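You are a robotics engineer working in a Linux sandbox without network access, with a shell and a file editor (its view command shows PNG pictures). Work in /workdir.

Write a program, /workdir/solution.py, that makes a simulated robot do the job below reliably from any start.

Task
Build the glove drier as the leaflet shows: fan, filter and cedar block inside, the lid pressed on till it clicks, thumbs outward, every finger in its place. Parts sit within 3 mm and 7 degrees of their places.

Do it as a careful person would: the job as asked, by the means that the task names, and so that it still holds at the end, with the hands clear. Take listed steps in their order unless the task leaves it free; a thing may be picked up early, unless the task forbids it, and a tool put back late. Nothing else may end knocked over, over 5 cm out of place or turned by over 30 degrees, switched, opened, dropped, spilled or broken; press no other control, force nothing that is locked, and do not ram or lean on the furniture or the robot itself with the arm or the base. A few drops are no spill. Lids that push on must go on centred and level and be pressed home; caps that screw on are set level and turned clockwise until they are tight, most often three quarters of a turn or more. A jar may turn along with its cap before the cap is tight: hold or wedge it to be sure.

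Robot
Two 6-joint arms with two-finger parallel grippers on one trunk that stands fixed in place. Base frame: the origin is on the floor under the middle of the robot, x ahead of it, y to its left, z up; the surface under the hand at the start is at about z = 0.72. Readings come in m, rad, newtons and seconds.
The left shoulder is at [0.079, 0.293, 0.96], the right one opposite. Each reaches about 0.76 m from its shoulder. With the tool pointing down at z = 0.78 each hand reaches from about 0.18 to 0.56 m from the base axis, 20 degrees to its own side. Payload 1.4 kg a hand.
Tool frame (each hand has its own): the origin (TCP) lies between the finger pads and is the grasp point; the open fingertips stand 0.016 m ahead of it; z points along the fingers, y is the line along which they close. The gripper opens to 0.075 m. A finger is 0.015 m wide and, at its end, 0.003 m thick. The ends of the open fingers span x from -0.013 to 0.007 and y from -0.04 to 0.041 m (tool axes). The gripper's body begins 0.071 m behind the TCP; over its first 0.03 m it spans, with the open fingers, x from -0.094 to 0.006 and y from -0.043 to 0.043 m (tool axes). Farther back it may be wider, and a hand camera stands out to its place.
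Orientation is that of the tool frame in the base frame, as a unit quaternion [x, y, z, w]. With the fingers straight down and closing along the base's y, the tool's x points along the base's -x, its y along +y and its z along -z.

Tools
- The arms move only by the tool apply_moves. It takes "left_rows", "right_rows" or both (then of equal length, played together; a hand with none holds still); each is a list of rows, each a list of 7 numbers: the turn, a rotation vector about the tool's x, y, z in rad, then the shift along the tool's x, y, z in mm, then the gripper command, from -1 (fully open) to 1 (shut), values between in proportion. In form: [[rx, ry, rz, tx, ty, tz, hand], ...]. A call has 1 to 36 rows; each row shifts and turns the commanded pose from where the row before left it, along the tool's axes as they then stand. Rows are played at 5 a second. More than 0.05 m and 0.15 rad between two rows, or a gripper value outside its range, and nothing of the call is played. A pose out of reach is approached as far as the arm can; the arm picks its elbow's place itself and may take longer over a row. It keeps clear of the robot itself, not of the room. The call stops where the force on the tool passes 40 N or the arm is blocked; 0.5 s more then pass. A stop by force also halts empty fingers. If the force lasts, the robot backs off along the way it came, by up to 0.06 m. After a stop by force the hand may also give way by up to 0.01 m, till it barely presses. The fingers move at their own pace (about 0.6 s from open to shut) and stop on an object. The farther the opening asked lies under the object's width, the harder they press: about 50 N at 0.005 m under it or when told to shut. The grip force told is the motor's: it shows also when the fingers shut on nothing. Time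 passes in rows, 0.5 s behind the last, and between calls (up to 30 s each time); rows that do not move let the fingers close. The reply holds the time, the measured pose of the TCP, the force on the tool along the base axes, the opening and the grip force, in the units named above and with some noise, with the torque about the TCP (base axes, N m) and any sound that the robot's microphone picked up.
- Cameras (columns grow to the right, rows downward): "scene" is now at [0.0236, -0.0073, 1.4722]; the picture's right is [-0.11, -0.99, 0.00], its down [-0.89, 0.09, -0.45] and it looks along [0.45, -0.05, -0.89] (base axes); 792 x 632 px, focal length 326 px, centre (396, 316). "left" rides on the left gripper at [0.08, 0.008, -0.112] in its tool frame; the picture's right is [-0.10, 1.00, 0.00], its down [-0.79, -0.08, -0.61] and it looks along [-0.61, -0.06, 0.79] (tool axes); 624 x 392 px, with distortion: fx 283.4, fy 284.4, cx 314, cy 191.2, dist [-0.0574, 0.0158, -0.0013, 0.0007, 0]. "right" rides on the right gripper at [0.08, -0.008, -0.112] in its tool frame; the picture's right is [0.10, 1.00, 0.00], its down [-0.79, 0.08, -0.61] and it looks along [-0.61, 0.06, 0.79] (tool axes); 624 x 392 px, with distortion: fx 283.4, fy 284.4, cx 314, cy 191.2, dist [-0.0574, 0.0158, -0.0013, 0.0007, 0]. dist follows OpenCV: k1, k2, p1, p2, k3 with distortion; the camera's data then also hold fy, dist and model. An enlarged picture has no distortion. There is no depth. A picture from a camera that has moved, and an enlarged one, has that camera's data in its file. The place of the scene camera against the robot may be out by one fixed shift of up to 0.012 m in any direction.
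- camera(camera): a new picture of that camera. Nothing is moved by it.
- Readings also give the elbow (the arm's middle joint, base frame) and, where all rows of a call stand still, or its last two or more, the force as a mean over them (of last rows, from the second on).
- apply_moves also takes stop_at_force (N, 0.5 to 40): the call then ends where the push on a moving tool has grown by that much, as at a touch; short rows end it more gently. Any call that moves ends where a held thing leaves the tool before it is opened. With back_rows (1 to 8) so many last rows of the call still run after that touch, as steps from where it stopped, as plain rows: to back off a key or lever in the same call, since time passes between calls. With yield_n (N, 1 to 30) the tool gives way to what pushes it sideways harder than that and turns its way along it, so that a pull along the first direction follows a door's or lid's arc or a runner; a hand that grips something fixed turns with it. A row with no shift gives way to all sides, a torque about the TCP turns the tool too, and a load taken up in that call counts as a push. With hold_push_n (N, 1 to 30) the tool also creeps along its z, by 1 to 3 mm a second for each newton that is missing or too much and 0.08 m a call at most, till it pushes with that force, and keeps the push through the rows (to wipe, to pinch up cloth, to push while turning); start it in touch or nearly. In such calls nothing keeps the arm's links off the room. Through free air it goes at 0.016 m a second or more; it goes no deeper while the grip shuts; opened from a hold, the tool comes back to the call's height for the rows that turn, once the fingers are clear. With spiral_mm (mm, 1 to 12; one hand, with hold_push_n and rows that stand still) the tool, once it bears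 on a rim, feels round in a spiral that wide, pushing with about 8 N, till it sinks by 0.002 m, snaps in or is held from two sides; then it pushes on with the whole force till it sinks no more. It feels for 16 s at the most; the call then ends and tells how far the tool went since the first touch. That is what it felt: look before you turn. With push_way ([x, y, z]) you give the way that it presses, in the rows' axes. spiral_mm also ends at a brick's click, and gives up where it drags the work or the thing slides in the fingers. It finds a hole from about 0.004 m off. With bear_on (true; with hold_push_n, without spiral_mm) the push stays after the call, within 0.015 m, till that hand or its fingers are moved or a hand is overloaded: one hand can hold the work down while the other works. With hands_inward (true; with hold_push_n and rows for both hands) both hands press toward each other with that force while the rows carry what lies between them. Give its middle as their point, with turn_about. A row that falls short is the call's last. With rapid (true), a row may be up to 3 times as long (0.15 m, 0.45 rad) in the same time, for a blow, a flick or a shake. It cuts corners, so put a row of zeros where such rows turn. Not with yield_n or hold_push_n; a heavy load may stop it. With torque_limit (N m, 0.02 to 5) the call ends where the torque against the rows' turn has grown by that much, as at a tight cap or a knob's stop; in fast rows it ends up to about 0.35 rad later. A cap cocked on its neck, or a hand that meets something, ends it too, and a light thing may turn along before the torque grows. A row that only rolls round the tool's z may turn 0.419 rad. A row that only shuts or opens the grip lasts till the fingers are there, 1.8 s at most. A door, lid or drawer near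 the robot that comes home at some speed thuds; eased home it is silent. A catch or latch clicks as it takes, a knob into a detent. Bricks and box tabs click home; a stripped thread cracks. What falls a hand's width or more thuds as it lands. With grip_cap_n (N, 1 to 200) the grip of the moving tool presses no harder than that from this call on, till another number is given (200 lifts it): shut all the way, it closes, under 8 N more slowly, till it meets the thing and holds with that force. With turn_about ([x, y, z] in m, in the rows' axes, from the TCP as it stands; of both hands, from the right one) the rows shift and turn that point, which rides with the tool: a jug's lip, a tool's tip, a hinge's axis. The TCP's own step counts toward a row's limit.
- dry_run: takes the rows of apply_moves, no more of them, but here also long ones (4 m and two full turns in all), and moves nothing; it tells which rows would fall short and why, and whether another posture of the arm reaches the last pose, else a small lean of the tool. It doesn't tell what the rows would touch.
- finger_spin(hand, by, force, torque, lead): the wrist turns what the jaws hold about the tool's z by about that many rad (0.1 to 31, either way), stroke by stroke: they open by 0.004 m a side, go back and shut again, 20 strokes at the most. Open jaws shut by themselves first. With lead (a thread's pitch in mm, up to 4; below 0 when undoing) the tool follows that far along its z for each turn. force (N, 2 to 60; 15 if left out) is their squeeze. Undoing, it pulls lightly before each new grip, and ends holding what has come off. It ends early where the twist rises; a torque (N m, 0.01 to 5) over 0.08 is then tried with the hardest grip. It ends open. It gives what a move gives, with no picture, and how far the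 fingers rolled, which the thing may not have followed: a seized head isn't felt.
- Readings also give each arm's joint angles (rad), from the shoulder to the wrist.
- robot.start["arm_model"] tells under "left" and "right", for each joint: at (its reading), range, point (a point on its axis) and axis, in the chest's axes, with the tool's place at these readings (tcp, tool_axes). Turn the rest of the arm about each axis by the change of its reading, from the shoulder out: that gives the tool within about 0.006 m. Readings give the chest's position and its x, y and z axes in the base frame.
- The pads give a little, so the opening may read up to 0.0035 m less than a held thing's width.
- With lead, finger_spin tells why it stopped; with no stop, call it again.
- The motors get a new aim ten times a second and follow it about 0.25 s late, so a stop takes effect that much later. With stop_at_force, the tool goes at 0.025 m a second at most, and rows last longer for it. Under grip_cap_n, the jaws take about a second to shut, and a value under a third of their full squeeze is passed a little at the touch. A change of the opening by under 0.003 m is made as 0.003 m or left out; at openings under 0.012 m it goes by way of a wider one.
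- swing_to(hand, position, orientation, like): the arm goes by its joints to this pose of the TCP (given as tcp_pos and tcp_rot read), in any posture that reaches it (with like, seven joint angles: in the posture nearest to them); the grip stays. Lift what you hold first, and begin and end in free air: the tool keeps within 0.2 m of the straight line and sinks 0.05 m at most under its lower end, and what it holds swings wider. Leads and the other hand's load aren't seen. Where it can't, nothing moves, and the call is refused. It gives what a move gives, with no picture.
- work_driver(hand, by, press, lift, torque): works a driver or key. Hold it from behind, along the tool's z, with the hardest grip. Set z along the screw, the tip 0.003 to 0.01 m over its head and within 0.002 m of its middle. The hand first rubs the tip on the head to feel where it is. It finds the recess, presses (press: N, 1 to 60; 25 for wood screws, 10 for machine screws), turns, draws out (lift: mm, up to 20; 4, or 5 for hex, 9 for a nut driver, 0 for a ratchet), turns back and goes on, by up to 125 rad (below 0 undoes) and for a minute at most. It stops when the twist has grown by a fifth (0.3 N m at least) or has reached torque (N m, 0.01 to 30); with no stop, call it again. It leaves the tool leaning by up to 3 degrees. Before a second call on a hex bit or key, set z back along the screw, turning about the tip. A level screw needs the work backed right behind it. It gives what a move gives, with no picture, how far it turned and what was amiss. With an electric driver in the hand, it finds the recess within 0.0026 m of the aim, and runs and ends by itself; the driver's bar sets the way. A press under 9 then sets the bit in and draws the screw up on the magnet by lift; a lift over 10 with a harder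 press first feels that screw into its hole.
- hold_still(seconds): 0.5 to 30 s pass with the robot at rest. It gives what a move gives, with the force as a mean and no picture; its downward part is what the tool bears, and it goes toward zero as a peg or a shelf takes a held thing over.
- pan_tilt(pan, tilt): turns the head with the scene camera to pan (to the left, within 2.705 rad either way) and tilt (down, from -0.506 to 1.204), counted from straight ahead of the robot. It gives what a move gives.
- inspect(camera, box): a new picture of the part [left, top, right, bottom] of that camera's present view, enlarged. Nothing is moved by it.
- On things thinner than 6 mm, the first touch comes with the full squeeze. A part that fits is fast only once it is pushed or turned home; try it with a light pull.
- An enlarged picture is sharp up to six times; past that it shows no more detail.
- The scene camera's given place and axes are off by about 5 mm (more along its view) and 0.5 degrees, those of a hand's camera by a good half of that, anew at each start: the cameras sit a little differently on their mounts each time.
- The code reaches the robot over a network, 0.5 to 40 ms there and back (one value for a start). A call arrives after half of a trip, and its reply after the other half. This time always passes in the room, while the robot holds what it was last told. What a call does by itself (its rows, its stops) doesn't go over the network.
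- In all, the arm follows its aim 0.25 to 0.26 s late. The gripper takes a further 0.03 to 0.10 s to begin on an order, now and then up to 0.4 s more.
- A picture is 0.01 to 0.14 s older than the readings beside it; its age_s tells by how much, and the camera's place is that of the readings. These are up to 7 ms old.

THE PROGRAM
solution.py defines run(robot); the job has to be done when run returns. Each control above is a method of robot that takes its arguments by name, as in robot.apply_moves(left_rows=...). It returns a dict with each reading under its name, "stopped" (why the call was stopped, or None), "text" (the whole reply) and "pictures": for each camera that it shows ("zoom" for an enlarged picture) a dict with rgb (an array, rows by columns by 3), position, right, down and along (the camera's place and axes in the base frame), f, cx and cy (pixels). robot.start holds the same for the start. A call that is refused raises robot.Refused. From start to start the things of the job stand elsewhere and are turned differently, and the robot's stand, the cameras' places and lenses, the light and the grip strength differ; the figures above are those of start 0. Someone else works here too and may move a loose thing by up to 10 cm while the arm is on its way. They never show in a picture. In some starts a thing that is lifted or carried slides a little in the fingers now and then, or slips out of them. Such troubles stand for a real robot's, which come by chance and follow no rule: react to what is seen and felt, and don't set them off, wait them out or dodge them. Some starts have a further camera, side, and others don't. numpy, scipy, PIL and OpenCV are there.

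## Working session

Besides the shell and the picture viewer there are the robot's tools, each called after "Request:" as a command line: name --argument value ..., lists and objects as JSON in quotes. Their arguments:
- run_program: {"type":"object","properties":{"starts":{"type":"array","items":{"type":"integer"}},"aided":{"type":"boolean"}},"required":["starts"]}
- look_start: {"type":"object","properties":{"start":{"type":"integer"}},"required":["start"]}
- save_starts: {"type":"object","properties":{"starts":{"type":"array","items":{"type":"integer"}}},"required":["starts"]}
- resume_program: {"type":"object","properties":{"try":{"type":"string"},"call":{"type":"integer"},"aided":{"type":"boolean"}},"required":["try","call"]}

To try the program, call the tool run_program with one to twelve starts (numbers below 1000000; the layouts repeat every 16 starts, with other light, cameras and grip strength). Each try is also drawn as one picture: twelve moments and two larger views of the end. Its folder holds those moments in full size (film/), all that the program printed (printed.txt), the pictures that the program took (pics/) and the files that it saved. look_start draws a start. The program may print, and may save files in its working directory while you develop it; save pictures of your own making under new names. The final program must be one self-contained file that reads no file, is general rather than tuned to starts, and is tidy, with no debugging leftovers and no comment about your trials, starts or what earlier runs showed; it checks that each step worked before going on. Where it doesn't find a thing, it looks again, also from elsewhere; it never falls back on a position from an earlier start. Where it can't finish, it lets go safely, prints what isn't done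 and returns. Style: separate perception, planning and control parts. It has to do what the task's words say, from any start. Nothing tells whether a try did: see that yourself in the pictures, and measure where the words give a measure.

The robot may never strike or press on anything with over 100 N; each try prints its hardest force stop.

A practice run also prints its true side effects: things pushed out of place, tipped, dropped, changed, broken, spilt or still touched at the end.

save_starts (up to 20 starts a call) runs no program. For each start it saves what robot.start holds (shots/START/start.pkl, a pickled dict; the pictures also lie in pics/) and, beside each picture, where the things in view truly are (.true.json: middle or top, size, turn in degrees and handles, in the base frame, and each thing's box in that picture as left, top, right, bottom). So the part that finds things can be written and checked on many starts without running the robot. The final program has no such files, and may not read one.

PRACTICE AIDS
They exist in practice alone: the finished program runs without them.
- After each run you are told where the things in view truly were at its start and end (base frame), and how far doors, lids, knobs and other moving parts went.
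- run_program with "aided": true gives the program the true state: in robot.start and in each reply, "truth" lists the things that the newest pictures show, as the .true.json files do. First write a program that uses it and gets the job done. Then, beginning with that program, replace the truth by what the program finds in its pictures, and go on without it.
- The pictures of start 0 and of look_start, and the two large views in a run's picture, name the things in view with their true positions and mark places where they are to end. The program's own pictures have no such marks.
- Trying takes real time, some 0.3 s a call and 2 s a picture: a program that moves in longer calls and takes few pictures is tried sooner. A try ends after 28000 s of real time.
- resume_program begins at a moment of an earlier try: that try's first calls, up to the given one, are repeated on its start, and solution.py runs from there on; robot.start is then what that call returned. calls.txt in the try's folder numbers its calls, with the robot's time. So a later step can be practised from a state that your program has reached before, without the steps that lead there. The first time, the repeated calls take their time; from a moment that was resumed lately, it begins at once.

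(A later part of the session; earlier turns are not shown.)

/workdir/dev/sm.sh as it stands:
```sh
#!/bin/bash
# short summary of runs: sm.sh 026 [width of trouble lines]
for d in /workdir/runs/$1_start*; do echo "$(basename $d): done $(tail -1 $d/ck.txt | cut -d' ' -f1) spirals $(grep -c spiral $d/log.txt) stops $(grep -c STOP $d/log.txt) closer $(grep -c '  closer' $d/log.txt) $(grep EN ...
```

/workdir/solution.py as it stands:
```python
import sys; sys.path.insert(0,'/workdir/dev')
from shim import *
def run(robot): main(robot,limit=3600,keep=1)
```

Request:
run_program --starts '[119,124,125,126,127,128,129,130,131,132,133,135]' --aided true

```text
start 119: the program ran to its end; ended at 1394 s after 1354 calls; force stops 0; side effects: none; picture: runs/039_start119/film.png
truly, at the start (base frame, m): glove drier base middle [0.47, 0.0, 0.752], turned -90.0 degrees; fan wheel middle [0.267, 0.395, 0.741], turned -172.0 degrees; air filter middle [0.309, -0.416, 0.744], turned -112.0 degrees; cedar block middle [0.439, -0.2, 0.741], turned -168.0 degrees; wrist tube middle [0.388, 0.275, 0.758], turned 151.0 degrees; drier palm middle [0.451, 0.407, 0.768], turned -87.0 degrees; little finger tube middle [0.588, 0.03, 0.745], turned 150.0 degrees; medium finger tube middle [0.388, 0.473, 0.728], turned -176.0 degrees; long finger tube middle [0.525, 0.195, 0.766], turned -90.0 degrees; medium finger tube middle [0.466, 0.234, 0.761], turned -76.0 degrees; thumb tube middle [0.212, 0.291, 0.729], turned 86.0 degrees; wrist tube middle [0.255, -0.352, 0.758], turned 69.0 degrees; drier palm middle [0.423, -0.437, 0.768], turned -88.0 degrees; little finger tube middle [0.353, -0.339, 0.754], turned -169.0 degrees; medium finger tube middle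 [0.611, -0.008, 0.737], turned -82.0 degrees; long finger tube middle [0.525, -0.395, 0.766], turned -90.0 degrees
truly, at the end (base frame, m): glove drier base middle [0.471, 0.0, 0.752], turned -90.0 degrees; fan wheel middle [0.471, 0.0, 0.753], turned 39.0 degrees; cedar block middle [0.47, 0.088, 0.749], turned -90.0 degrees; wrist tube middle [0.471, 0.072, 0.809], turned 89.0 degrees; drier palm middle [0.471, 0.085, 0.859], turned 89.0 degrees; little finger tube middle [0.47, 0.036, 0.907], turned -32.0 degrees; medium finger tube middle [0.47, -0.059, 0.914], turned -154.0 degrees; long finger tube middle [0.471, 0.084, 0.92], turned -152.0 degrees; medium finger tube middle [0.47, 0.06, 0.914], turned -78.0 degrees; thumb tube middle [0.47, -0.135, 0.882], turned -64.0 degrees; wrist tube middle [0.47, -0.072, 0.809], turned -90.0 degrees; drier palm middle [0.47, -0.085, 0.859], turned -90.0 degrees; little finger tube middle [0.47, -0.035, 0.907], turned -31.0 degrees; medium finger tube middle [0.622, -0.005, 0.728], turned -67.0 degrees; long finger tube middle [0.525, -0.395, 0.766], turned -90.0 degrees; medium finger tube middle [0.472, 0.108, 0.914], turned -154.0 degrees

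start 124: the program ran to its end; ended at 1120 s after 1047 calls; force stops 0; side effects: none; picture: runs/039_start124/film.png
truly, at the start (base frame, m): glove drier base middle [0.47, -0.05, 0.752], turned -90.0 degrees; fan wheel middle [0.266, 0.231, 0.741], turned -159.0 degrees; air filter middle [0.355, -0.431, 0.744], turned -45.0 degrees; cedar block middle [0.27, -0.338, 0.741], turned -100.0 degrees; wrist tube middle [0.374, 0.411, 0.754], turned 106.0 degrees; drier palm middle [0.44, 0.194, 0.768], turned -105.0 degrees; little finger tube middle [0.505, 0.113, 0.754], turned 59.0 degrees; medium finger tube middle [0.456, 0.352, 0.761], turned 26.0 degrees; long finger tube middle [0.525, 0.145, 0.766], turned -90.0 degrees; medium finger tube middle [0.558, 0.254, 0.761], turned 36.0 degrees; thumb tube middle [0.256, 0.321, 0.753], turned -172.0 degrees; wrist tube middle [0.348, -0.346, 0.758], turned 120.0 degrees; drier palm middle [0.62, -0.413, 0.734], turned -92.0 degrees; little finger tube middle [0.39, -0.257, 0.754], turned 132.0 degrees; medium finger tube middle [0.59, -0.03, 0.752], turned -90.0 degrees; long finger tube middle [0.525, -0.445, 0.766], turned -90.0 degrees
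truly, at the end (base frame, m): glove drier base middle [0.47, -0.05, 0.752], turned -90.0 degrees; fan wheel middle [0.47, -0.05, 0.753], turned 97.0 degrees; wrist tube middle [0.47, 0.022, 0.809], turned -92.0 degrees; drier palm middle [0.471, 0.035, 0.859], turned 89.0 degrees; little finger tube middle [0.47, -0.014, 0.907], turned 119.0 degrees; medium finger tube middle [0.471, 0.01, 0.914], turned -5.0 degrees; long finger tube middle [0.471, 0.034, 0.92], turned -106.0 degrees; medium finger tube middle [0.471, 0.057, 0.914], turned 0.0 degrees; thumb tube middle [0.472, 0.085, 0.882], turned -129.0 degrees; wrist tube middle [0.47, -0.122, 0.809], turned -90.0 degrees; drier palm middle [0.47, -0.136, 0.859], turned -90.0 degrees; little finger tube middle [0.39, -0.257, 0.754], turned 132.0 degrees; medium finger tube middle [0.59, -0.03, 0.752], turned -90.0 degrees; long finger tube middle [0.525, -0.445, 0.766], turned -90.0 degrees; medium finger tube middle [0.525, -0.279, 0.761], turned 170.0 degrees; thumb tube middle [0.645, -0.017, 0.729], turned -96.0 degrees

start 125: the program ran to its end; ended at 1703 s after 1510 calls; force stops 0; side effects: none; picture: runs/039_start125/film.png
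truly, at the start (base frame, m): glove drier base middle [0.42, 0.0, 0.752], turned -90.0 degrees; fan wheel middle [0.236, 0.378, 0.741], turned -72.0 degrees; air filter middle [0.412, -0.434, 0.744], turned 136.0 degrees; cedar block middle [0.308, -0.417, 0.741], turned -116.0 degrees; wrist tube middle [0.555, 0.391, 0.754], turned 140.0 degrees; drier palm middle [0.392, 0.22, 0.768], turned -51.0 degrees; little finger tube middle [0.567, 0.169, 0.745], turned -104.0 degrees; medium finger tube middle [0.221, 0.282, 0.761], turned 112.0 degrees; long finger tube middle [0.475, 0.195, 0.766], turned -90.0 degrees; medium finger tube middle [0.505, 0.046, 0.761], turned -18.0 degrees; thumb tube middle [0.418, 0.434, 0.753], turned -127.0 degrees; wrist tube middle [0.322, -0.223, 0.758], turned -62.0 degrees; drier palm middle [0.213, -0.473, 0.759], turned -128.0 degrees; little finger tube middle [0.522, -0.436, 0.754], turned -169.0 degrees; medium finger tube middle [0.511, -0.055, 0.761], turned -70.0 degrees; long finger tube middle [0.475, -0.395, 0.766], turned -90.0 degrees
truly, at the end (base frame, m): glove drier base middle [0.421, 0.0, 0.752], turned -90.0 degrees; fan wheel middle [0.421, 0.0, 0.753], turned -59.0 degrees; wrist tube middle [0.422, 0.072, 0.809], turned 90.0 degrees; drier palm middle [0.422, 0.086, 0.859], turned 90.0 degrees; little finger tube middle [0.422, 0.036, 0.907], turned -135.0 degrees; medium finger tube middle [0.422, 0.061, 0.914], turned -96.0 degrees; long finger tube middle [0.422, 0.085, 0.92], turned -135.0 degrees; medium finger tube middle [0.422, 0.109, 0.914], turned -19.0 degrees; thumb tube middle [0.423, 0.136, 0.882], turned 22.0 degrees; wrist tube middle [0.421, -0.071, 0.809], turned 89.0 degrees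; drier palm middle [0.42, -0.085, 0.859], turned -92.0 degrees; little finger tube middle [0.422, -0.035, 0.907], turned -111.0 degrees; medium finger tube middle [0.421, -0.059, 0.914], turned -58.0 degrees; long finger tube middle [0.42, -0.083, 0.92], turned 88.0 degrees; medium finger tube middle [0.419, -0.107, 0.914], turned 64.0 degrees; thumb tube middle [0.418, -0.135, 0.882], turned -95.0 degrees

start 126: the program ran to its end; ended at 1263 s after 1148 calls; force stops 0; side effects: none; picture: runs/039_start126/film.png
truly, at the start (base frame, m): glove drier base middle [0.42, -0.05, 0.752], turned -90.0 degrees; fan wheel middle [0.299, 0.192, 0.741], turned -77.0 degrees; air filter middle [0.394, -0.483, 0.744], turned 179.0 degrees; cedar block middle [0.29, -0.374, 0.741], turned 169.0 degrees; wrist tube middle [0.524, 0.305, 0.758], turned 96.0 degrees; drier palm middle [0.219, 0.367, 0.768], turned -128.0 degrees; little finger tube middle [0.522, 0.128, 0.754], turned 53.0 degrees; medium finger tube middle [0.37, 0.378, 0.761], turned 85.0 degrees; long finger tube middle [0.475, 0.145, 0.766], turned -90.0 degrees; medium finger tube middle [0.516, 0.009, 0.761], turned -131.0 degrees; thumb tube middle [0.341, 0.32, 0.753], turned 169.0 degrees; wrist tube middle [0.207, -0.232, 0.758], turned -50.0 degrees; drier palm middle [0.378, -0.263, 0.768], turned -1.0 degrees; little finger tube middle [0.396, -0.373, 0.754], turned -173.0 degrees; medium finger tube middle [0.504, -0.114, 0.761], turned -25.0 degrees; long finger tube middle [0.475, -0.445, 0.766], turned -90.0 degrees
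truly, at the end (base frame, m): glove drier base middle [0.419, -0.051, 0.752], turned -90.0 degrees; fan wheel middle [0.419, -0.051, 0.753], turned 14.0 degrees; air filter middle [0.42, -0.131, 0.752], turned -90.0 degrees; cedar block middle [0.418, 0.037, 0.749], turned 90.0 degrees; wrist tube middle [0.419, 0.021, 0.809], turned 89.0 degrees; drier palm middle [0.419, -0.137, 0.859], turned -91.0 degrees; little finger tube middle [0.418, -0.015, 0.907], turned 53.0 degrees; medium finger tube middle [0.419, 0.009, 0.914], turned 163.0 degrees; long finger tube middle [0.419, 0.033, 0.92], turned -122.0 degrees; medium finger tube middle [0.42, 0.057, 0.914], turned -87.0 degrees; thumb tube middle [0.42, 0.085, 0.882], turned 77.0 degrees; wrist tube middle [0.42, -0.123, 0.809], turned -90.0 degrees; drier palm middle [0.419, 0.034, 0.859], turned 88.0 degrees; little finger tube middle [0.421, -0.087, 0.907], turned -129.0 degrees; medium finger tube middle [0.42, -0.111, 0.914], turned -26.0 degrees; long finger tube middle [0.419, -0.135, 0.92], turned 79.0 degrees

start 127: the program ran to its end; ended at 1560 s after 1382 calls; force stops 0; side effects: none; picture: runs/039_start127/film.png
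truly, at the start (base frame, m): glove drier base middle [0.47, 0.0, 0.752], turned -90.0 degrees; fan wheel middle [0.365, 0.413, 0.741], turned 20.0 degrees; air filter middle [0.369, -0.163, 0.744], turned 95.0 degrees; cedar block middle [0.31, -0.202, 0.741], turned 4.0 degrees; wrist tube middle [0.313, 0.288, 0.758], turned -6.0 degrees; drier palm middle [0.407, 0.219, 0.768], turned -110.0 degrees; little finger tube middle [0.594, 0.145, 0.745], turned -123.0 degrees; medium finger tube middle [0.263, 0.333, 0.761], turned -67.0 degrees; long finger tube middle [0.525, 0.195, 0.766], turned -90.0 degrees; medium finger tube middle [0.611, 0.233, 0.732], turned 73.0 degrees; thumb tube middle [0.607, 0.381, 0.729], turned 83.0 degrees; wrist tube middle [0.439, -0.414, 0.758], turned -65.0 degrees; drier palm middle [0.562, -0.496, 0.734], turned -173.0 degrees; little finger tube middle [0.324, -0.413, 0.754], turned -103.0 degrees; medium finger tube middle [0.624, -0.301, 0.752], turned 89.0 degrees; long finger tube middle [0.525, -0.395, 0.766], turned -90.0 degrees
truly, at the end (base frame, m): glove drier base middle [0.471, 0.0, 0.752], turned -90.0 degrees; fan wheel middle [0.471, 0.0, 0.753], turned 65.0 degrees; air filter middle [0.47, -0.08, 0.752], turned 90.0 degrees; cedar block middle [0.47, 0.088, 0.749], turned 90.0 degrees; wrist tube middle [0.471, 0.072, 0.809], turned 90.0 degrees; drier palm middle [0.471, 0.085, 0.859], turned 91.0 degrees; little finger tube middle [0.471, 0.035, 0.907], turned -100.0 degrees; medium finger tube middle [0.471, 0.059, 0.914], turned 12.0 degrees; long finger tube middle [0.471, 0.083, 0.92], turned -134.0 degrees; medium finger tube middle [0.47, -0.107, 0.914], turned -117.0 degrees; thumb tube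 middle [0.47, -0.135, 0.882], turned -115.0 degrees; wrist tube middle [0.47, -0.072, 0.809], turned -90.0 degrees; drier palm middle [0.47, -0.085, 0.859], turned -90.0 degrees; little finger tube middle [0.471, -0.035, 0.907], turned 46.0 degrees; medium finger tube middle [0.47, -0.059, 0.914], turned 179.0 degrees; long finger tube middle [0.47, -0.083, 0.92], turned 50.0 degrees

start 128: the program ran to its end; ended at 1255 s after 1175 calls; force stops 0; side effects: none; picture: runs/039_start128/film.png
truly, at the start (base frame, m): glove drier base middle [0.47, 0.0, 0.752], turned -90.0 degrees; fan wheel middle [0.417, 0.377, 0.741], turned 118.0 degrees; air filter middle [0.407, -0.45, 0.743], turned -176.0 degrees; cedar block middle [0.262, -0.438, 0.741], turned -174.0 degrees; wrist tube middle [0.248, 0.256, 0.758], turned 47.0 degrees; drier palm middle [0.303, 0.202, 0.768], turned 180.0 degrees; little finger tube middle [0.615, 0.081, 0.745], turned -97.0 degrees; medium finger tube middle [0.33, 0.286, 0.761], turned 118.0 degrees; long finger tube middle [0.525, 0.195, 0.766], turned -90.0 degrees; medium finger tube middle [0.589, -0.013, 0.752], turned 60.0 degrees; thumb tube middle [0.302, 0.339, 0.753], turned 152.0 degrees; wrist tube middle [0.254, -0.376, 0.758], turned 45.0 degrees; drier palm middle [0.392, -0.288, 0.768], turned 68.0 degrees; little finger tube middle [0.422, -0.165, 0.754], turned 26.0 degrees; medium finger tube middle [0.575, 0.128, 0.761], turned -97.0 degrees; long finger tube middle [0.525, -0.395, 0.766], turned -90.0 degrees
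truly, at the end (base frame, m): glove drier base middle [0.47, 0.0, 0.752], turned -90.0 degrees; fan wheel middle [0.47, 0.0, 0.753], turned -16.0 degrees; wrist tube middle [0.471, 0.072, 0.809], turned 90.0 degrees; drier palm middle [0.471, 0.085, 0.859], turned 90.0 degrees; little finger tube middle [0.471, 0.035, 0.907], turned -139.0 degrees; medium finger tube middle [0.471, 0.059, 0.914], turned -153.0 degrees; long finger tube middle [0.471, 0.083, 0.92], turned -135.0 degrees; medium finger tube middle [0.471, 0.107, 0.914], turned -45.0 degrees; thumb tube middle [0.471, 0.135, 0.882], turned -119.0 degrees; wrist tube middle [0.47, -0.072, 0.809], turned 91.0 degrees; drier palm middle [0.471, -0.085, 0.859], turned -89.0 degrees; little finger tube middle [0.469, -0.036, 0.907], turned -108.0 degrees; medium finger tube middle [0.47, -0.06, 0.914], turned -114.0 degrees; long finger tube middle [0.471, -0.084, 0.92], turned 32.0 degrees; medium finger tube middle [0.471, -0.107, 0.914], turned 29.0 degrees; thumb tube middle [0.472, -0.135, 0.882], turned 112.0 degrees

start 129: the program ran to its end; ended at 1497 s after 1480 calls; force stops 0; side effects: none; picture: runs/039_start129/film.png
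truly, at the start (base frame, m): glove drier base middle [0.42, -0.1, 0.752], turned -90.0 degrees; fan wheel middle [0.369, 0.139, 0.741], turned -14.0 degrees; air filter middle [0.428, -0.499, 0.744], turned 171.0 degrees; cedar block middle [0.182, -0.364, 0.738], turned 98.0 degrees; wrist tube middle [0.231, 0.227, 0.758], turned 166.0 degrees; drier palm middle [0.247, 0.33, 0.768], turned -173.0 degrees; little finger tube middle [0.546, 0.207, 0.745], turned 111.0 degrees; medium finger tube middle [0.217, 0.175, 0.761], turned 180.0 degrees; long finger tube middle [0.475, 0.095, 0.766], turned -90.0 degrees; medium finger tube middle [0.51, 0.171, 0.761], turned -155.0 degrees; thumb tube middle [0.295, 0.182, 0.753], turned -61.0 degrees; wrist tube middle [0.375, -0.291, 0.758], turned 162.0 degrees; drier palm middle [0.375, -0.414, 0.768], turned -90.0 degrees; little finger tube middle [0.368, -0.508, 0.754], turned 3.0 degrees; medium finger tube middle [0.514, 0.006, 0.761], turned -121.0 degrees; long finger tube middle [0.475, -0.495, 0.766], turned -90.0 degrees
truly, at the end (base frame, m): glove drier base middle [0.42, -0.1, 0.752], turned -90.0 degrees; fan wheel middle [0.42, -0.1, 0.753], turned -44.0 degrees; wrist tube middle [0.42, -0.028, 0.809], turned 90.0 degrees; drier palm middle [0.42, -0.014, 0.859], turned 91.0 degrees; little finger tube middle [0.421, -0.063, 0.907], turned 111.0 degrees; medium finger tube middle [0.421, -0.04, 0.914], turned -134.0 degrees; long finger tube middle [0.42, -0.016, 0.92], turned -104.0 degrees; medium finger tube middle [0.42, 0.008, 0.914], turned -140.0 degrees; thumb tube middle [0.419, 0.036, 0.882], turned 14.0 degrees; wrist tube middle [0.42, -0.172, 0.809], turned -90.0 degrees; drier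 palm middle [0.419, -0.185, 0.859], turned -92.0 degrees; little finger tube middle [0.421, -0.136, 0.907], turned 137.0 degrees; medium finger tube middle [0.42, -0.16, 0.914], turned -107.0 degrees; long finger tube middle [0.419, -0.184, 0.92], turned 28.0 degrees; medium finger tube middle [0.419, -0.208, 0.914], turned 36.0 degrees; thumb tube middle [0.418, -0.235, 0.882], turned -32.0 degrees

start 130: the program ran to its end; ended at 1287 s after 1261 calls; force stops 0; side effects: none; picture: runs/039_start130/film.png
truly, at the start (base frame, m): glove drier base middle [0.42, -0.05, 0.752], turned -90.0 degrees; fan wheel middle [0.212, 0.259, 0.741], turned 27.0 degrees; air filter middle [0.363, -0.259, 0.744], turned -4.0 degrees; cedar block middle [0.309, -0.336, 0.741], turned 118.0 degrees; wrist tube middle [0.495, 0.376, 0.758], turned -1.0 degrees; drier palm middle [0.311, 0.315, 0.768], turned 99.0 degrees; little finger tube middle [0.576, 0.104, 0.745], turned 81.0 degrees; medium finger tube middle [0.349, 0.156, 0.761], turned 112.0 degrees; long finger tube middle [0.475, 0.145, 0.766], turned -90.0 degrees; medium finger tube middle [0.42, 0.251, 0.761], turned -119.0 degrees; thumb tube middle [0.314, 0.221, 0.753], turned -21.0 degrees; wrist tube middle [0.308, -0.233, 0.758], turned -24.0 degrees; little finger tube middle [0.363, -0.461, 0.754], turned -109.0 degrees; medium finger tube middle [0.525, 0.058, 0.761], turned -116.0 degrees; long finger tube middle [0.475, -0.445, 0.766], turned -90.0 degrees; medium finger tube middle [0.489, -0.245, 0.761], turned 118.0 degrees
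truly, at the end (base frame, m): glove drier base middle [0.42, -0.05, 0.752], turned -90.0 degrees; fan wheel middle [0.42, -0.051, 0.753], turned 86.0 degrees; wrist tube middle [0.421, 0.021, 0.809], turned -91.0 degrees; drier palm middle [0.421, 0.035, 0.859], turned 89.0 degrees; little finger tube middle [0.42, -0.015, 0.907], turned 110.0 degrees; medium finger tube middle [0.422, 0.057, 0.914], turned -174.0 degrees; long finger tube middle [0.421, 0.033, 0.92], turned -107.0 degrees; medium finger tube middle [0.421, 0.01, 0.914], turned -125.0 degrees; thumb tube middle [0.422, 0.085, 0.882], turned 9.0 degrees; wrist tube middle [0.42, -0.123, 0.809], turned 90.0 degrees; drier palm middle [0.42, -0.136, 0.859], turned -90.0 degrees; little finger tube middle [0.42, -0.087, 0.907], turned 44.0 degrees; medium finger tube middle [0.42, -0.111, 0.914], turned -101.0 degrees; long finger tube middle [0.42, -0.135, 0.92], turned 58.0 degrees; medium finger tube middle [0.42, -0.158, 0.914], turned 119.0 degrees; thumb tube middle [0.42, -0.186, 0.882], turned -32.0 degrees

start 131: the program ran to its end; ended at 2020 s after 1954 calls; force stops 0; side effects: none; picture: runs/039_start131/film.png
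truly, at the start (base frame, m): glove drier base middle [0.47, 0.0, 0.752], turned -90.0 degrees; fan wheel middle [0.567, 0.437, 0.741], turned 135.0 degrees; air filter middle [0.279, -0.465, 0.73], turned 90.0 degrees; cedar block middle [0.288, -0.333, 0.741], turned -96.0 degrees; wrist tube middle [0.365, 0.201, 0.758], turned 174.0 degrees; drier palm middle [0.411, 0.509, 0.734], turned -12.0 degrees; little finger tube middle [0.491, 0.318, 0.754], turned 95.0 degrees; medium finger tube middle [0.413, 0.206, 0.761], turned -78.0 degrees; long finger tube middle [0.525, 0.195, 0.766], turned -90.0 degrees; medium finger tube middle [0.61, 0.069, 0.752], turned 95.0 degrees; thumb tube middle [0.246, 0.289, 0.753], turned -86.0 degrees; wrist tube middle [0.45, -0.278, 0.758], turned -50.0 degrees; drier palm middle [0.463, -0.438, 0.768], turned -173.0 degrees; little finger tube middle [0.416, -0.175, 0.754], turned -1.0 degrees; medium finger tube middle [0.487, -0.16, 0.761], turned -178.0 degrees; long finger tube middle [0.525, -0.395, 0.766], turned -90.0 degrees
truly, at the end (base frame, m): glove drier base middle [0.469, -0.001, 0.752], turned -91.0 degrees; fan wheel middle [0.469, -0.001, 0.753], turned 61.0 degrees; wrist tube middle [0.471, 0.071, 0.809], turned 89.0 degrees; drier palm middle [0.468, -0.086, 0.859], turned -90.0 degrees; little finger tube middle [0.47, 0.034, 0.907], turned 123.0 degrees; medium finger tube middle [0.472, 0.106, 0.914], turned -7.0 degrees; long finger tube middle [0.471, 0.083, 0.92], turned -106.0 degrees; medium finger tube middle [0.471, 0.058, 0.914], turned 4.0 degrees; thumb tube middle [0.473, 0.135, 0.882], turned 65.0 degrees; wrist tube middle [0.468, -0.072, 0.809], turned -91.0 degrees; drier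 palm middle [0.471, 0.084, 0.859], turned 89.0 degrees; little finger tube middle [0.468, -0.036, 0.907], turned -124.0 degrees; medium finger tube middle [0.468, -0.06, 0.914], turned 179.0 degrees; long finger tube middle [0.468, -0.084, 0.92], turned 30.0 degrees; medium finger tube middle [0.468, -0.108, 0.914], turned 146.0 degrees; thumb tube middle [0.468, -0.136, 0.882], turned 111.0 degrees

start 132: the program ran to its end; ended at 1490 s after 1534 calls; force stops 0; side effects: none; picture: runs/039_start132/film.png
truly, at the start (base frame, m): glove drier base middle [0.42, -0.05, 0.752], turned -90.0 degrees; fan wheel middle [0.202, 0.211, 0.741], turned -95.0 degrees; air filter middle [0.252, -0.44, 0.744], turned -166.0 degrees; cedar block middle [0.198, -0.239, 0.741], turned -7.0 degrees; wrist tube middle [0.294, 0.302, 0.758], turned -102.0 degrees; drier palm middle [0.289, 0.186, 0.768], turned 74.0 degrees; little finger tube middle [0.5, -0.051, 0.754], turned 37.0 degrees; medium finger tube middle [0.252, 0.398, 0.752], turned 153.0 degrees; long finger tube middle [0.475, 0.145, 0.766], turned -90.0 degrees; medium finger tube middle [0.483, 0.257, 0.761], turned -96.0 degrees; thumb tube middle [0.344, 0.306, 0.753], turned 105.0 degrees; wrist tube middle [0.358, -0.231, 0.758], turned 57.0 degrees; drier palm middle [0.397, -0.555, 0.734], turned 174.0 degrees; little finger tube middle [0.252, -0.266, 0.754], turned -175.0 degrees; medium finger tube middle [0.526, -0.299, 0.761], turned 28.0 degrees; long finger tube middle [0.475, -0.445, 0.766], turned -90.0 degrees
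truly, at the end (base frame, m): glove drier base middle [0.42, -0.05, 0.752], turned -90.0 degrees; wrist tube middle [0.421, 0.022, 0.809], turned 91.0 degrees; drier palm middle [0.42, 0.036, 0.859], turned 92.0 degrees; little finger tube middle [0.422, -0.013, 0.907], turned -96.0 degrees; medium finger tube middle [0.421, 0.011, 0.914], turned -130.0 degrees; long finger tube middle [0.42, 0.034, 0.92], turned -121.0 degrees; medium finger tube middle [0.419, 0.058, 0.914], turned -35.0 degrees; thumb tube middle [0.419, 0.086, 0.882], turned -180.0 degrees; wrist tube middle [0.42, -0.122, 0.809], turned 91.0 degrees; drier palm middle [0.42, -0.136, 0.859], turned -88.0 degrees; little finger tube middle [0.419, -0.086, 0.907], turned 111.0 degrees; medium finger tube middle [0.42, -0.11, 0.914], turned 44.0 degrees; long finger tube middle [0.42, -0.134, 0.92], turned 78.0 degrees; medium finger tube middle [0.421, -0.158, 0.914], turned 63.0 degrees; thumb tube middle [0.422, -0.186, 0.882], turned 50.0 degrees; glove drier lid middle [0.42, -0.05, 0.785], turned -90.0 degrees

start 133: the program ran to its end; ended at 1321 s after 1304 calls; force stops 0; side effects: none; picture: runs/039_start133/film.png
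truly, at the start (base frame, m): glove drier base middle [0.42, 0.05, 0.752], turned -90.0 degrees; fan wheel middle [0.23, 0.422, 0.741], turned -32.0 degrees; air filter middle [0.258, -0.137, 0.744], turned -123.0 degrees; cedar block middle [0.182, -0.262, 0.738], turned -82.0 degrees; wrist tube middle [0.291, 0.315, 0.758], turned -79.0 degrees; drier palm middle [0.361, 0.391, 0.769], turned -82.0 degrees; little finger tube middle [0.521, 0.218, 0.754], turned -113.0 degrees; medium finger tube middle [0.294, 0.417, 0.761], turned -165.0 degrees; long finger tube middle [0.475, 0.245, 0.766], turned -90.0 degrees; medium finger tube middle [0.555, 0.259, 0.752], turned -90.0 degrees; thumb tube middle [0.514, 0.444, 0.753], turned -15.0 degrees; wrist tube middle [0.317, -0.206, 0.758], turned -168.0 degrees; drier palm middle [0.375, -0.364, 0.768], turned -97.0 degrees; little finger tube middle [0.455, -0.398, 0.745], turned 168.0 degrees; medium finger tube middle [0.517, 0.097, 0.761], turned 52.0 degrees; long finger tube middle [0.475, -0.345, 0.766], turned -90.0 degrees
truly, at the end (base frame, m): glove drier base middle [0.42, 0.05, 0.752], turned -90.0 degrees; fan wheel middle [0.421, 0.05, 0.753], turned -108.0 degrees; wrist tube middle [0.42, 0.122, 0.809], turned -91.0 degrees; drier palm middle [0.421, 0.136, 0.859], turned 89.0 degrees; little finger tube middle [0.42, 0.086, 0.907], turned -151.0 degrees; medium finger tube middle [0.42, 0.111, 0.914], turned -114.0 degrees; long finger tube middle [0.42, 0.135, 0.92], turned 89.0 degrees; medium finger tube middle [0.421, 0.158, 0.914], turned -118.0 degrees; thumb tube middle [0.421, 0.187, 0.882], turned -59.0 degrees; wrist tube middle [0.42, -0.022, 0.809], turned -91.0 degrees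; drier palm middle [0.42, -0.035, 0.859], turned -91.0 degrees; little finger tube middle [0.421, 0.014, 0.907], turned -61.0 degrees; medium finger tube middle [0.42, -0.01, 0.914], turned 65.0 degrees; long finger tube middle [0.419, -0.034, 0.92], turned 91.0 degrees; medium finger tube middle [0.419, -0.057, 0.914], turned 135.0 degrees; thumb tube middle [0.419, -0.085, 0.882], turned -87.0 degrees

start 135: the program ran to its end; ended at 1687 s after 1543 calls; force stops 0; side effects: none; picture: runs/039_start135/film.png
truly, at the start (base frame, m): glove drier base middle [0.47, 0.0, 0.752], turned -90.0 degrees; fan wheel middle [0.267, 0.395, 0.741], turned -171.0 degrees; air filter middle [0.309, -0.416, 0.744], turned -112.0 degrees; cedar block middle [0.439, -0.2, 0.741], turned -168.0 degrees; wrist tube middle [0.388, 0.275, 0.758], turned 151.0 degrees; drier palm middle [0.451, 0.407, 0.768], turned -87.0 degrees; little finger tube middle [0.588, 0.03, 0.745], turned 150.0 degrees; medium finger tube middle [0.388, 0.473, 0.728], turned -176.0 degrees; long finger tube middle [0.525, 0.195, 0.766], turned -90.0 degrees; medium finger tube middle [0.466, 0.234, 0.761], turned -76.0 degrees; thumb tube middle [0.212, 0.291, 0.729], turned 86.0 degrees; wrist tube middle [0.255, -0.352, 0.758], turned 69.0 degrees; drier palm middle [0.423, -0.437, 0.768], turned -88.0 degrees; little finger tube middle [0.353, -0.339, 0.754], turned -169.0 degrees; medium finger tube middle [0.611, -0.008, 0.737], turned -82.0 degrees; long finger tube middle [0.525, -0.395, 0.766], turned -90.0 degrees
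truly, at the end (base frame, m): glove drier base middle [0.471, 0.0, 0.752], turned -90.0 degrees; fan wheel middle [0.471, 0.0, 0.753], turned 40.0 degrees; wrist tube middle [0.471, 0.072, 0.809], turned 89.0 degrees; drier palm middle [0.472, 0.085, 0.859], turned 89.0 degrees; little finger tube middle [0.471, 0.036, 0.907], turned 151.0 degrees; medium finger tube middle [0.47, -0.107, 0.914], turned -162.0 degrees; long finger tube middle [0.472, 0.084, 0.92], turned -107.0 degrees; medium finger tube middle [0.471, 0.06, 0.914], turned -79.0 degrees; thumb tube middle [0.468, -0.135, 0.882], turned -65.0 degrees; wrist tube middle [0.471, -0.071, 0.809], turned -91.0 degrees; drier palm middle [0.47, -0.085, 0.859], turned -92.0 degrees; little finger tube middle [0.472, -0.035, 0.907], turned -34.0 degrees; medium finger tube middle [0.471, -0.059, 0.914], turned 10.0 degrees; long finger tube middle [0.47, -0.083, 0.92], turned 86.0 degrees; medium finger tube middle [0.472, 0.108, 0.914], turned -148.0 degrees; thumb tube middle [0.473, 0.135, 0.882], turned -141.0 degrees
```

```bash
cd /workdir; dev/sm.sh 039 120 9; for s in 119 124; do echo "## $s"; grep -E '^==|closer|!!|TRUE|over' runs/039_start$s/log.txt | sed 's/ z\[.*\] y\[[^]]*\]//' | cut -c1-150 | head -48; done
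```

```text
039_start119: done 16 spirals 3 stops 4 closer 7 END t=1394 real 2933 cpu 368 {'a
 t=1048 the thumb isn't where it was
 t=1190 right ring finger: the medium finger isn't seen where it was
 t=1347 right index finger: the fingers shut to 0 mm on the medium finger
 t=1354 the medium finger isn't where it was
 t=1370 right index finger: no hand can get at the medium finger
 t=1373 right index finger: no hand can get at the medium finger
 t=1377 right index finger: no hand can get at the medium finger
 t=1380 right index finger: no hand can get at the medium finger
 t=1384 right index finger: no hand can get at the medium finger
039_start124: done 13 spirals 3 stops 4 closer 9 END t=1120 real 2306 cpu 323 {'a
 t=199 the wrist tube isn't where it was
 t=238 cedar block: the thumb isn't seen where it was
 t=245 the thumb isn't where it was
 t=1087 right thumb: no hand can get at the thumb
 t=1092 right thumb: no hand can get at the thumb
 t=1095 right thumb: no hand can get at the thumb
 t=1100 right thumb: no hand can get at the thumb
 t=1104 right thumb: no hand can get at the thumb
 t=1108 right thumb: no hand can get at the thumb
039_start125: done 18 spirals 15 stops 1 closer 9 END t=1703 real 3379 cpu 346 {'a
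 t=365 cedar block: the cedar block doesn't enter its seat
 t=551 cedar block: the cedar block doesn't enter its seat
 t=1703 the glove drier is built
039_start126: done 18 spirals 8 stops 1 closer 5 END t=1264 real 2696 cpu 291 {'a
 t=566 left palm: the left arm was stopped: stopped in row 11 (left hand): the held thing left the tool; the commanded
 t=698 right palm: the drier isn't seen where it was
 t=710 the palm isn't where it was
 t=1264 the glove drier is built
039_start127: done 18 spirals 7 stops 3 closer 10 END t=1560 real 3273 cpu 373 {'a
 t=1206 the thumb isn't where it was
 t=1560 the glove drier is built
039_start128: done 18 spirals 5 stops 2 closer 4 END t=1255 real 2782 cpu 308 {'a
 t=1255 the glove drier is built
039_start129: done 18 spirals 4 stops 4 closer 11 END t=1497 real 2998 cpu 379 {'a
 t=923 left ring finger: the medium finger isn't seen where it was
 t=965 left ring finger: the medium finger isn't seen where it was
 t=1010 left ring finger: the medium finger isn't seen where it was
 t=1497 the glove drier is built
039_start130: done 18 spirals 4 stops 3 closer 4 END t=1288 real 2823 cpu 325 {'a
 t=117 the lid isn't where it was
 t=1288 the glove drier is built
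039_start131: done 18 spirals 10 stops 7 closer 7 END t=2020 real 4078 cpu 415 {'a
 t=136 the thumb isn't where it was
 t=707 filter: the filter doesn't enter its seat
 t=905 lid: the left arm was stopped: stopped in row 12 (left hand): the held thing left the tool; the commanded pose 
 t=1716 right thumb: the right arm was stopped: stopped in row 12 (right hand): the arm was blocked; the commanded pos
 t=2020 the glove drier is built
039_start132: done 18 spirals 2 stops 4 closer 7 END t=1490 real 2902 cpu 360 {'a
 t=152 the medium finger isn't where it was
 t=889 right palm: the palm isn't seen where it was
 t=901 the palm isn't where it was
 t=1490 the glove drier is built
039_start133: done 18 spirals 6 stops 3 closer 2 END t=1321 real 2826 cpu 292 {'a
 t=1321 the glove drier is built
039_start135: done 18 spirals 8 stops 6 closer 12 END t=1687 real 3381 cpu 424 {'a
 t=312 cedar block: the cedar block isn't seen where it was
 t=318 the cedar block isn't where it was
 t=1190 right thumb: there is nowhere to put the thumb as it is held
 t=1195 freeing the left hand: there is nowhere to put the thumb as it is held
 t=1274 the thumb isn't where it was
 t=1613 right middle finger: the right arm was stopped: stopped in row 16 (right hand): the held thing left the tool; 
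 t=1687 the glove drier is built
## 119
  closer [213.0 303.4 729.8] thumb -> thumb 0.70 [212.1 304.0 729.0] tilt 90 e-t[0.1 13.0 0.0] y86.0 t90
  closer [390.8 485.6 728.0] medium finger -> medium finger 0.64 [390.0 486.0 728.5] tilt 92 e-t[2.0 13.0 0.5] y-176.0 t90
  closer [420.3 -425.7 768.0] palm -> palm 0.90 [420.6 -426.1 768.0] tilt 0 e-t[-2.4 10.9 -0.0] y-88.0 t0
== cedar block t=118 little finger@[587.9 41.1 745.0] left STOP[392.1 392.0 729.1][0.0 0.0 1.0] cpu 13
== cedar block t=168 cedar block@[438.2 -188.5 741.0] right  cpu 5
== filter t=223 filter@[306.6 -403.6 744.0] right  cpu 0
== fan t=371 fan@[268.8 407.9 741.0] left  cpu 1
== lid t=422 lid@[330.0 -12.7 744.6] right  cpu 1
== left wrist tube t=490 wrist tube@[389.3 287.1 758.0] left  cpu 0
== right wrist tube t=553 wrist tube@[253.1 -339.3 758.0] right  cpu 0
== left palm t=603 palm@[452.9 418.7 768.0] left  cpu 0
== right palm t=654 palm@[420.6 -426.1 768.0] right  cpu 0
== left thumb t=707 thumb@[480.2 -277.0 753.0] right  cpu 2
== left little finger t=753 little finger@[392.2 393.8 754.5] left  cpu 3
== left ring finger t=807 medium finger@[467.4 246.0 761.0] left  cpu 3
== left index finger t=849 medium finger@[620.2 -215.0 752.0] right  cpu 5
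== left middle finger t=903 long finger@[526.6 206.7 766.5] left  cpu 6
== right thumb t=964 thumb@[212.1 304.0 729.0] left STOP[302.2 53.3 738.0][1.0 0.0 0.0] cpu 5
== right thumb t=1013 thumb@[290.4 231.0 738.2] left STOP[302.2 53.3 738.0][1.0 0.0 0.0] cpu 10
!! t=1048 the thumb isn't where it was
  TRUE thumb tube [289.4 31.5 738.0] rel [-182.0 20.0 9.9] tilt 90
  over thumb 0.41 [289.8 31.8 738.0] tilt 90
  closer [289.8 31.8 738.0] thumb -> thumb? 0.55 [288.4 32.2 738.0] tilt 90 e-t[-0.6 12.2 0.0] y149.0 t90
  closer [288.4 32.2 738.0] thumb -> thumb 0.69 [289.7 32.7 738.0] tilt 90 e-t[0.7 12.7 0.0] y149.0 t90
== right thumb t=1077 thumb@[289.7 32.7 738.0] right  cpu 1
== right little finger t=1127 little finger@[351.2 -327.1 754.0] right  cpu 3
== right ring finger t=1180 medium finger@[598.3 2.7 752.0] right  cpu 5
!! t=1190 right ring finger: the medium finger isn't seen where it was
  closer [598.3 2.7 752.0] medium finger -> medium finger 0.66 [613.1 2.9 736.0] tilt 76 e-t[2.1 10.9 -1.0] y-82.0 t76
== right ring finger t=1231 medium finger@[390.0 486.0 728.5] left STOP[274.5 120.2 737.0][1.0 0.0 0.0] cpu 20
== right ring finger t=1276 medium finger@[290.3 90.9 737.1] right  cpu 5
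== right index finger t=1330 medium finger@[613.1 2.9 736.0] right PINCH cpu 2
!! t=1347 right index finger: the fingers shut to 0 mm on the medium finger
!! t=1354 the medium finger isn't where it was
  TRUE medium finger tube [622.5 6.5 728.0] rel [151.0 -5.0 0.1] tilt 90
  over medium finger 0.83 [617.8 3.9 728.0] tilt 90
  closer [617.8 3.9 728.0] medium finger -> medium finger 0.67 [619.2 3.0 728.0] tilt 90 e-t[-2.8 8.0 0.0] y-67.0 t90
!! t=1370 right index finger: no hand can get at the medium finger
!! t=1373 right index finger: no hand can get at the medium finger
!! t=1377 right index finger: no hand can get at the medium finger
!! t=1380 right index finger: no hand can get at the medium finger
!! t=1384 right index finger: no hand can get at the medium finger
!! t=1387 right index finger: no hand can get at the medium finger
!! t=1391 right index finger: no hand can get at the medium finger
!! t=1394 giving up: too many setbacks (right index finger)
!! t=1394 not done: right index finger, right middle finger
## 124
  closer [601.4 -84.5 729.0] thumb -> thumb 0.61 [601.6 -84.8 730.3] tilt 89 
  closer [508.4 -448.5 766.5] long finger -> long finger 0.85 [508.3 -448.7 766.5] tilt 0 e-t[-16.7 -3.7 0.5] y-90.0 t0
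  closer [602.4 -416.0 734.0] palm -> palm 0.70 [603.5 -416.6 734.0] tilt 90 e-t[-16.5 -3.6 0.0] y-92.0 t90
  closer [331.2 -348.0 758.7] wrist tube -> wrist tube 0.62 [331.2 -349.5 758.0] tilt 0 e-t[-16.8 -3.5 -0.0] y120.0 t0
  closer [250.5 229.0 741.7] fan -> fan 0.77 [251.0 229.4 741.0] tilt 0 e-t[-15.0 -1.6 0.0] y-159.0 t0
  closer [359.5 409.3 754.1] wrist tube -> wrist tube 0.70 [359.1 408.7 754.3] tilt 15 e-t[-14.9 -2.3 0.3] y106.0 t14
== cedar block t=135 little finger@[489.7 110.4 754.0] left STOP[335.0 287.4 729.1][0.0 0.0 1.0] cpu 30
!! t=199 the wrist tube isn't where it was
  TRUE wrist tube [357.1 409.1 754.0] rel [-97.0 462.0 25.0] tilt 16
  over wrist tube 0.73 [358.2 410.1 754.0] tilt 16
  closer [358.2 410.1 754.0] wrist tube -> wrist tube 0.70 [357.9 409.6 753.4] tilt 16 e-t[-15.1 -2.4 -0.6] y106.0 t16
== cedar block t=231 thumb@[601.6 -84.8 730.3] right STOP[334.7 143.5 738.0][1.0 0.0 0.0] cpu 15
!! t=238 cedar block: the thumb isn't seen where it was
!! t=245 the thumb isn't where it was
  over thumb 0.64 [628.6 -20.6 729.0] tilt 90
  closer [628.6 -20.6 729.0] thumb -> thumb? 0.41 [629.1 -20.2 729.7] tilt 90 
  closer [629.1 -20.2 729.7] thumb -> thumb? 0.40 [629.1 -20.4 729.9] tilt 89 
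== cedar block t=288 cedar block@[253.4 -341.0 741.0] right  cpu 5
== filter t=376 filter@[338.4 -434.1 744.0] right  cpu 0
== fan t=441 fan@[251.0 229.4 741.0] left  cpu 1
== lid t=489 lid@[299.4 -52.5 744.6] right  cpu 0
== left wrist tube t=535 wrist tube@[357.9 409.6 753.4] left  cpu 0
== right wrist tube t=585 wrist tube@[331.2 -349.5 758.0] right  cpu 0
== left palm t=632 palm@[425.4 191.8 768.0] left  cpu 0
== right palm t=683 palm@[603.5 -416.6 734.0] right STOP[307.2 -293.5 743.0][1.0 0.0 0.0] cpu 3
== right palm t=736 palm@[293.9 -131.1 743.3] right STOP[307.2 -293.5 743.0][1.0 0.0 0.0] cpu 2
== right palm t=772 palm@[292.5 -333.5 743.4] right  cpu 2
== left thumb t=825 thumb@[241.3 320.1 753.0] left  cpu 0
== left little finger t=882 little finger@[335.4 286.9 754.3] left  cpu 3
== left ring finger t=930 medium finger@[441.4 350.2 761.0] left  cpu 6
== left index finger t=982 medium finger@[543.1 251.5 761.0] left  cpu 2
== left middle finger t=1032 long finger@[510.0 142.4 766.5] left  cpu 5
!! t=1087 right thumb: no hand can get at the thumb
!! t=1092 right thumb: no hand can get at the thumb
!! t=1095 right thumb: no hand can get at the thumb
!! t=1100 right thumb: no hand can get at the thumb
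!! t=1104 right thumb: no hand can get at the thumb
!! t=1108 right thumb: no hand can get at the thumb
!! t=1112 right thumb: no hand can get at the thumb
!! t=1116 right thumb: no hand can get at the thumb
!! t=1120 giving up: too many setbacks (right thumb)
!! t=1120 not done: right thumb, right little finger, right ring finger, right index finger, right middle finger
```

```bash
cd /workdir; ls; ls runs | tail -15; df -h . | tail -1; wc -l src/*; cat dev/build.sh; cat dev/mk.sh
```

```text
data
dev
pics
runs
shots
snaps
solution.py
src
start0
038_start121
038_start122
038_start123
039_start119
039_start124
039_start125
039_start126
039_start127
039_start128
039_start129
039_start130
039_start131
039_start132
039_start133
039_start135
/dev/vda        252G   41G   41G  50% /
   266 src/a_geometry.py
   308 src/b_models.py
   148 src/c_kinematics.py
   359 src/d_fitting.py
   175 src/e1_world.py
   398 src/e2_survey.py
   120 src/e3_looks.py
   443 src/f_planning.py
   264 src/g_control.py
   179 src/h1_workplace.py
   287 src/h2_handling.py
   221 src/h3_job.py
  3168 total
#!/bin/bash
# single-file build -> $1 (default /workdir/solution.py)
cd /workdir; python3 - "${1:-/workdir/solution.py}" <<'P'
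import glob,sys
s='\n\n'.join(open(f).read().rstrip('\n')+'\n' for f in sorted(glob.glob('src/*.py')))
open(sys.argv[1],'w').write(s); compile(s,'solution','exec')
P
#!/bin/bash
# dev solution: mk.sh "resume=...,stop=..."
printf "import sys; sys.path.insert(0,'/workdir/dev')\nfrom shim import *\ndef run(robot): main(robot,$1)\n" > /workdir/solution.py
```

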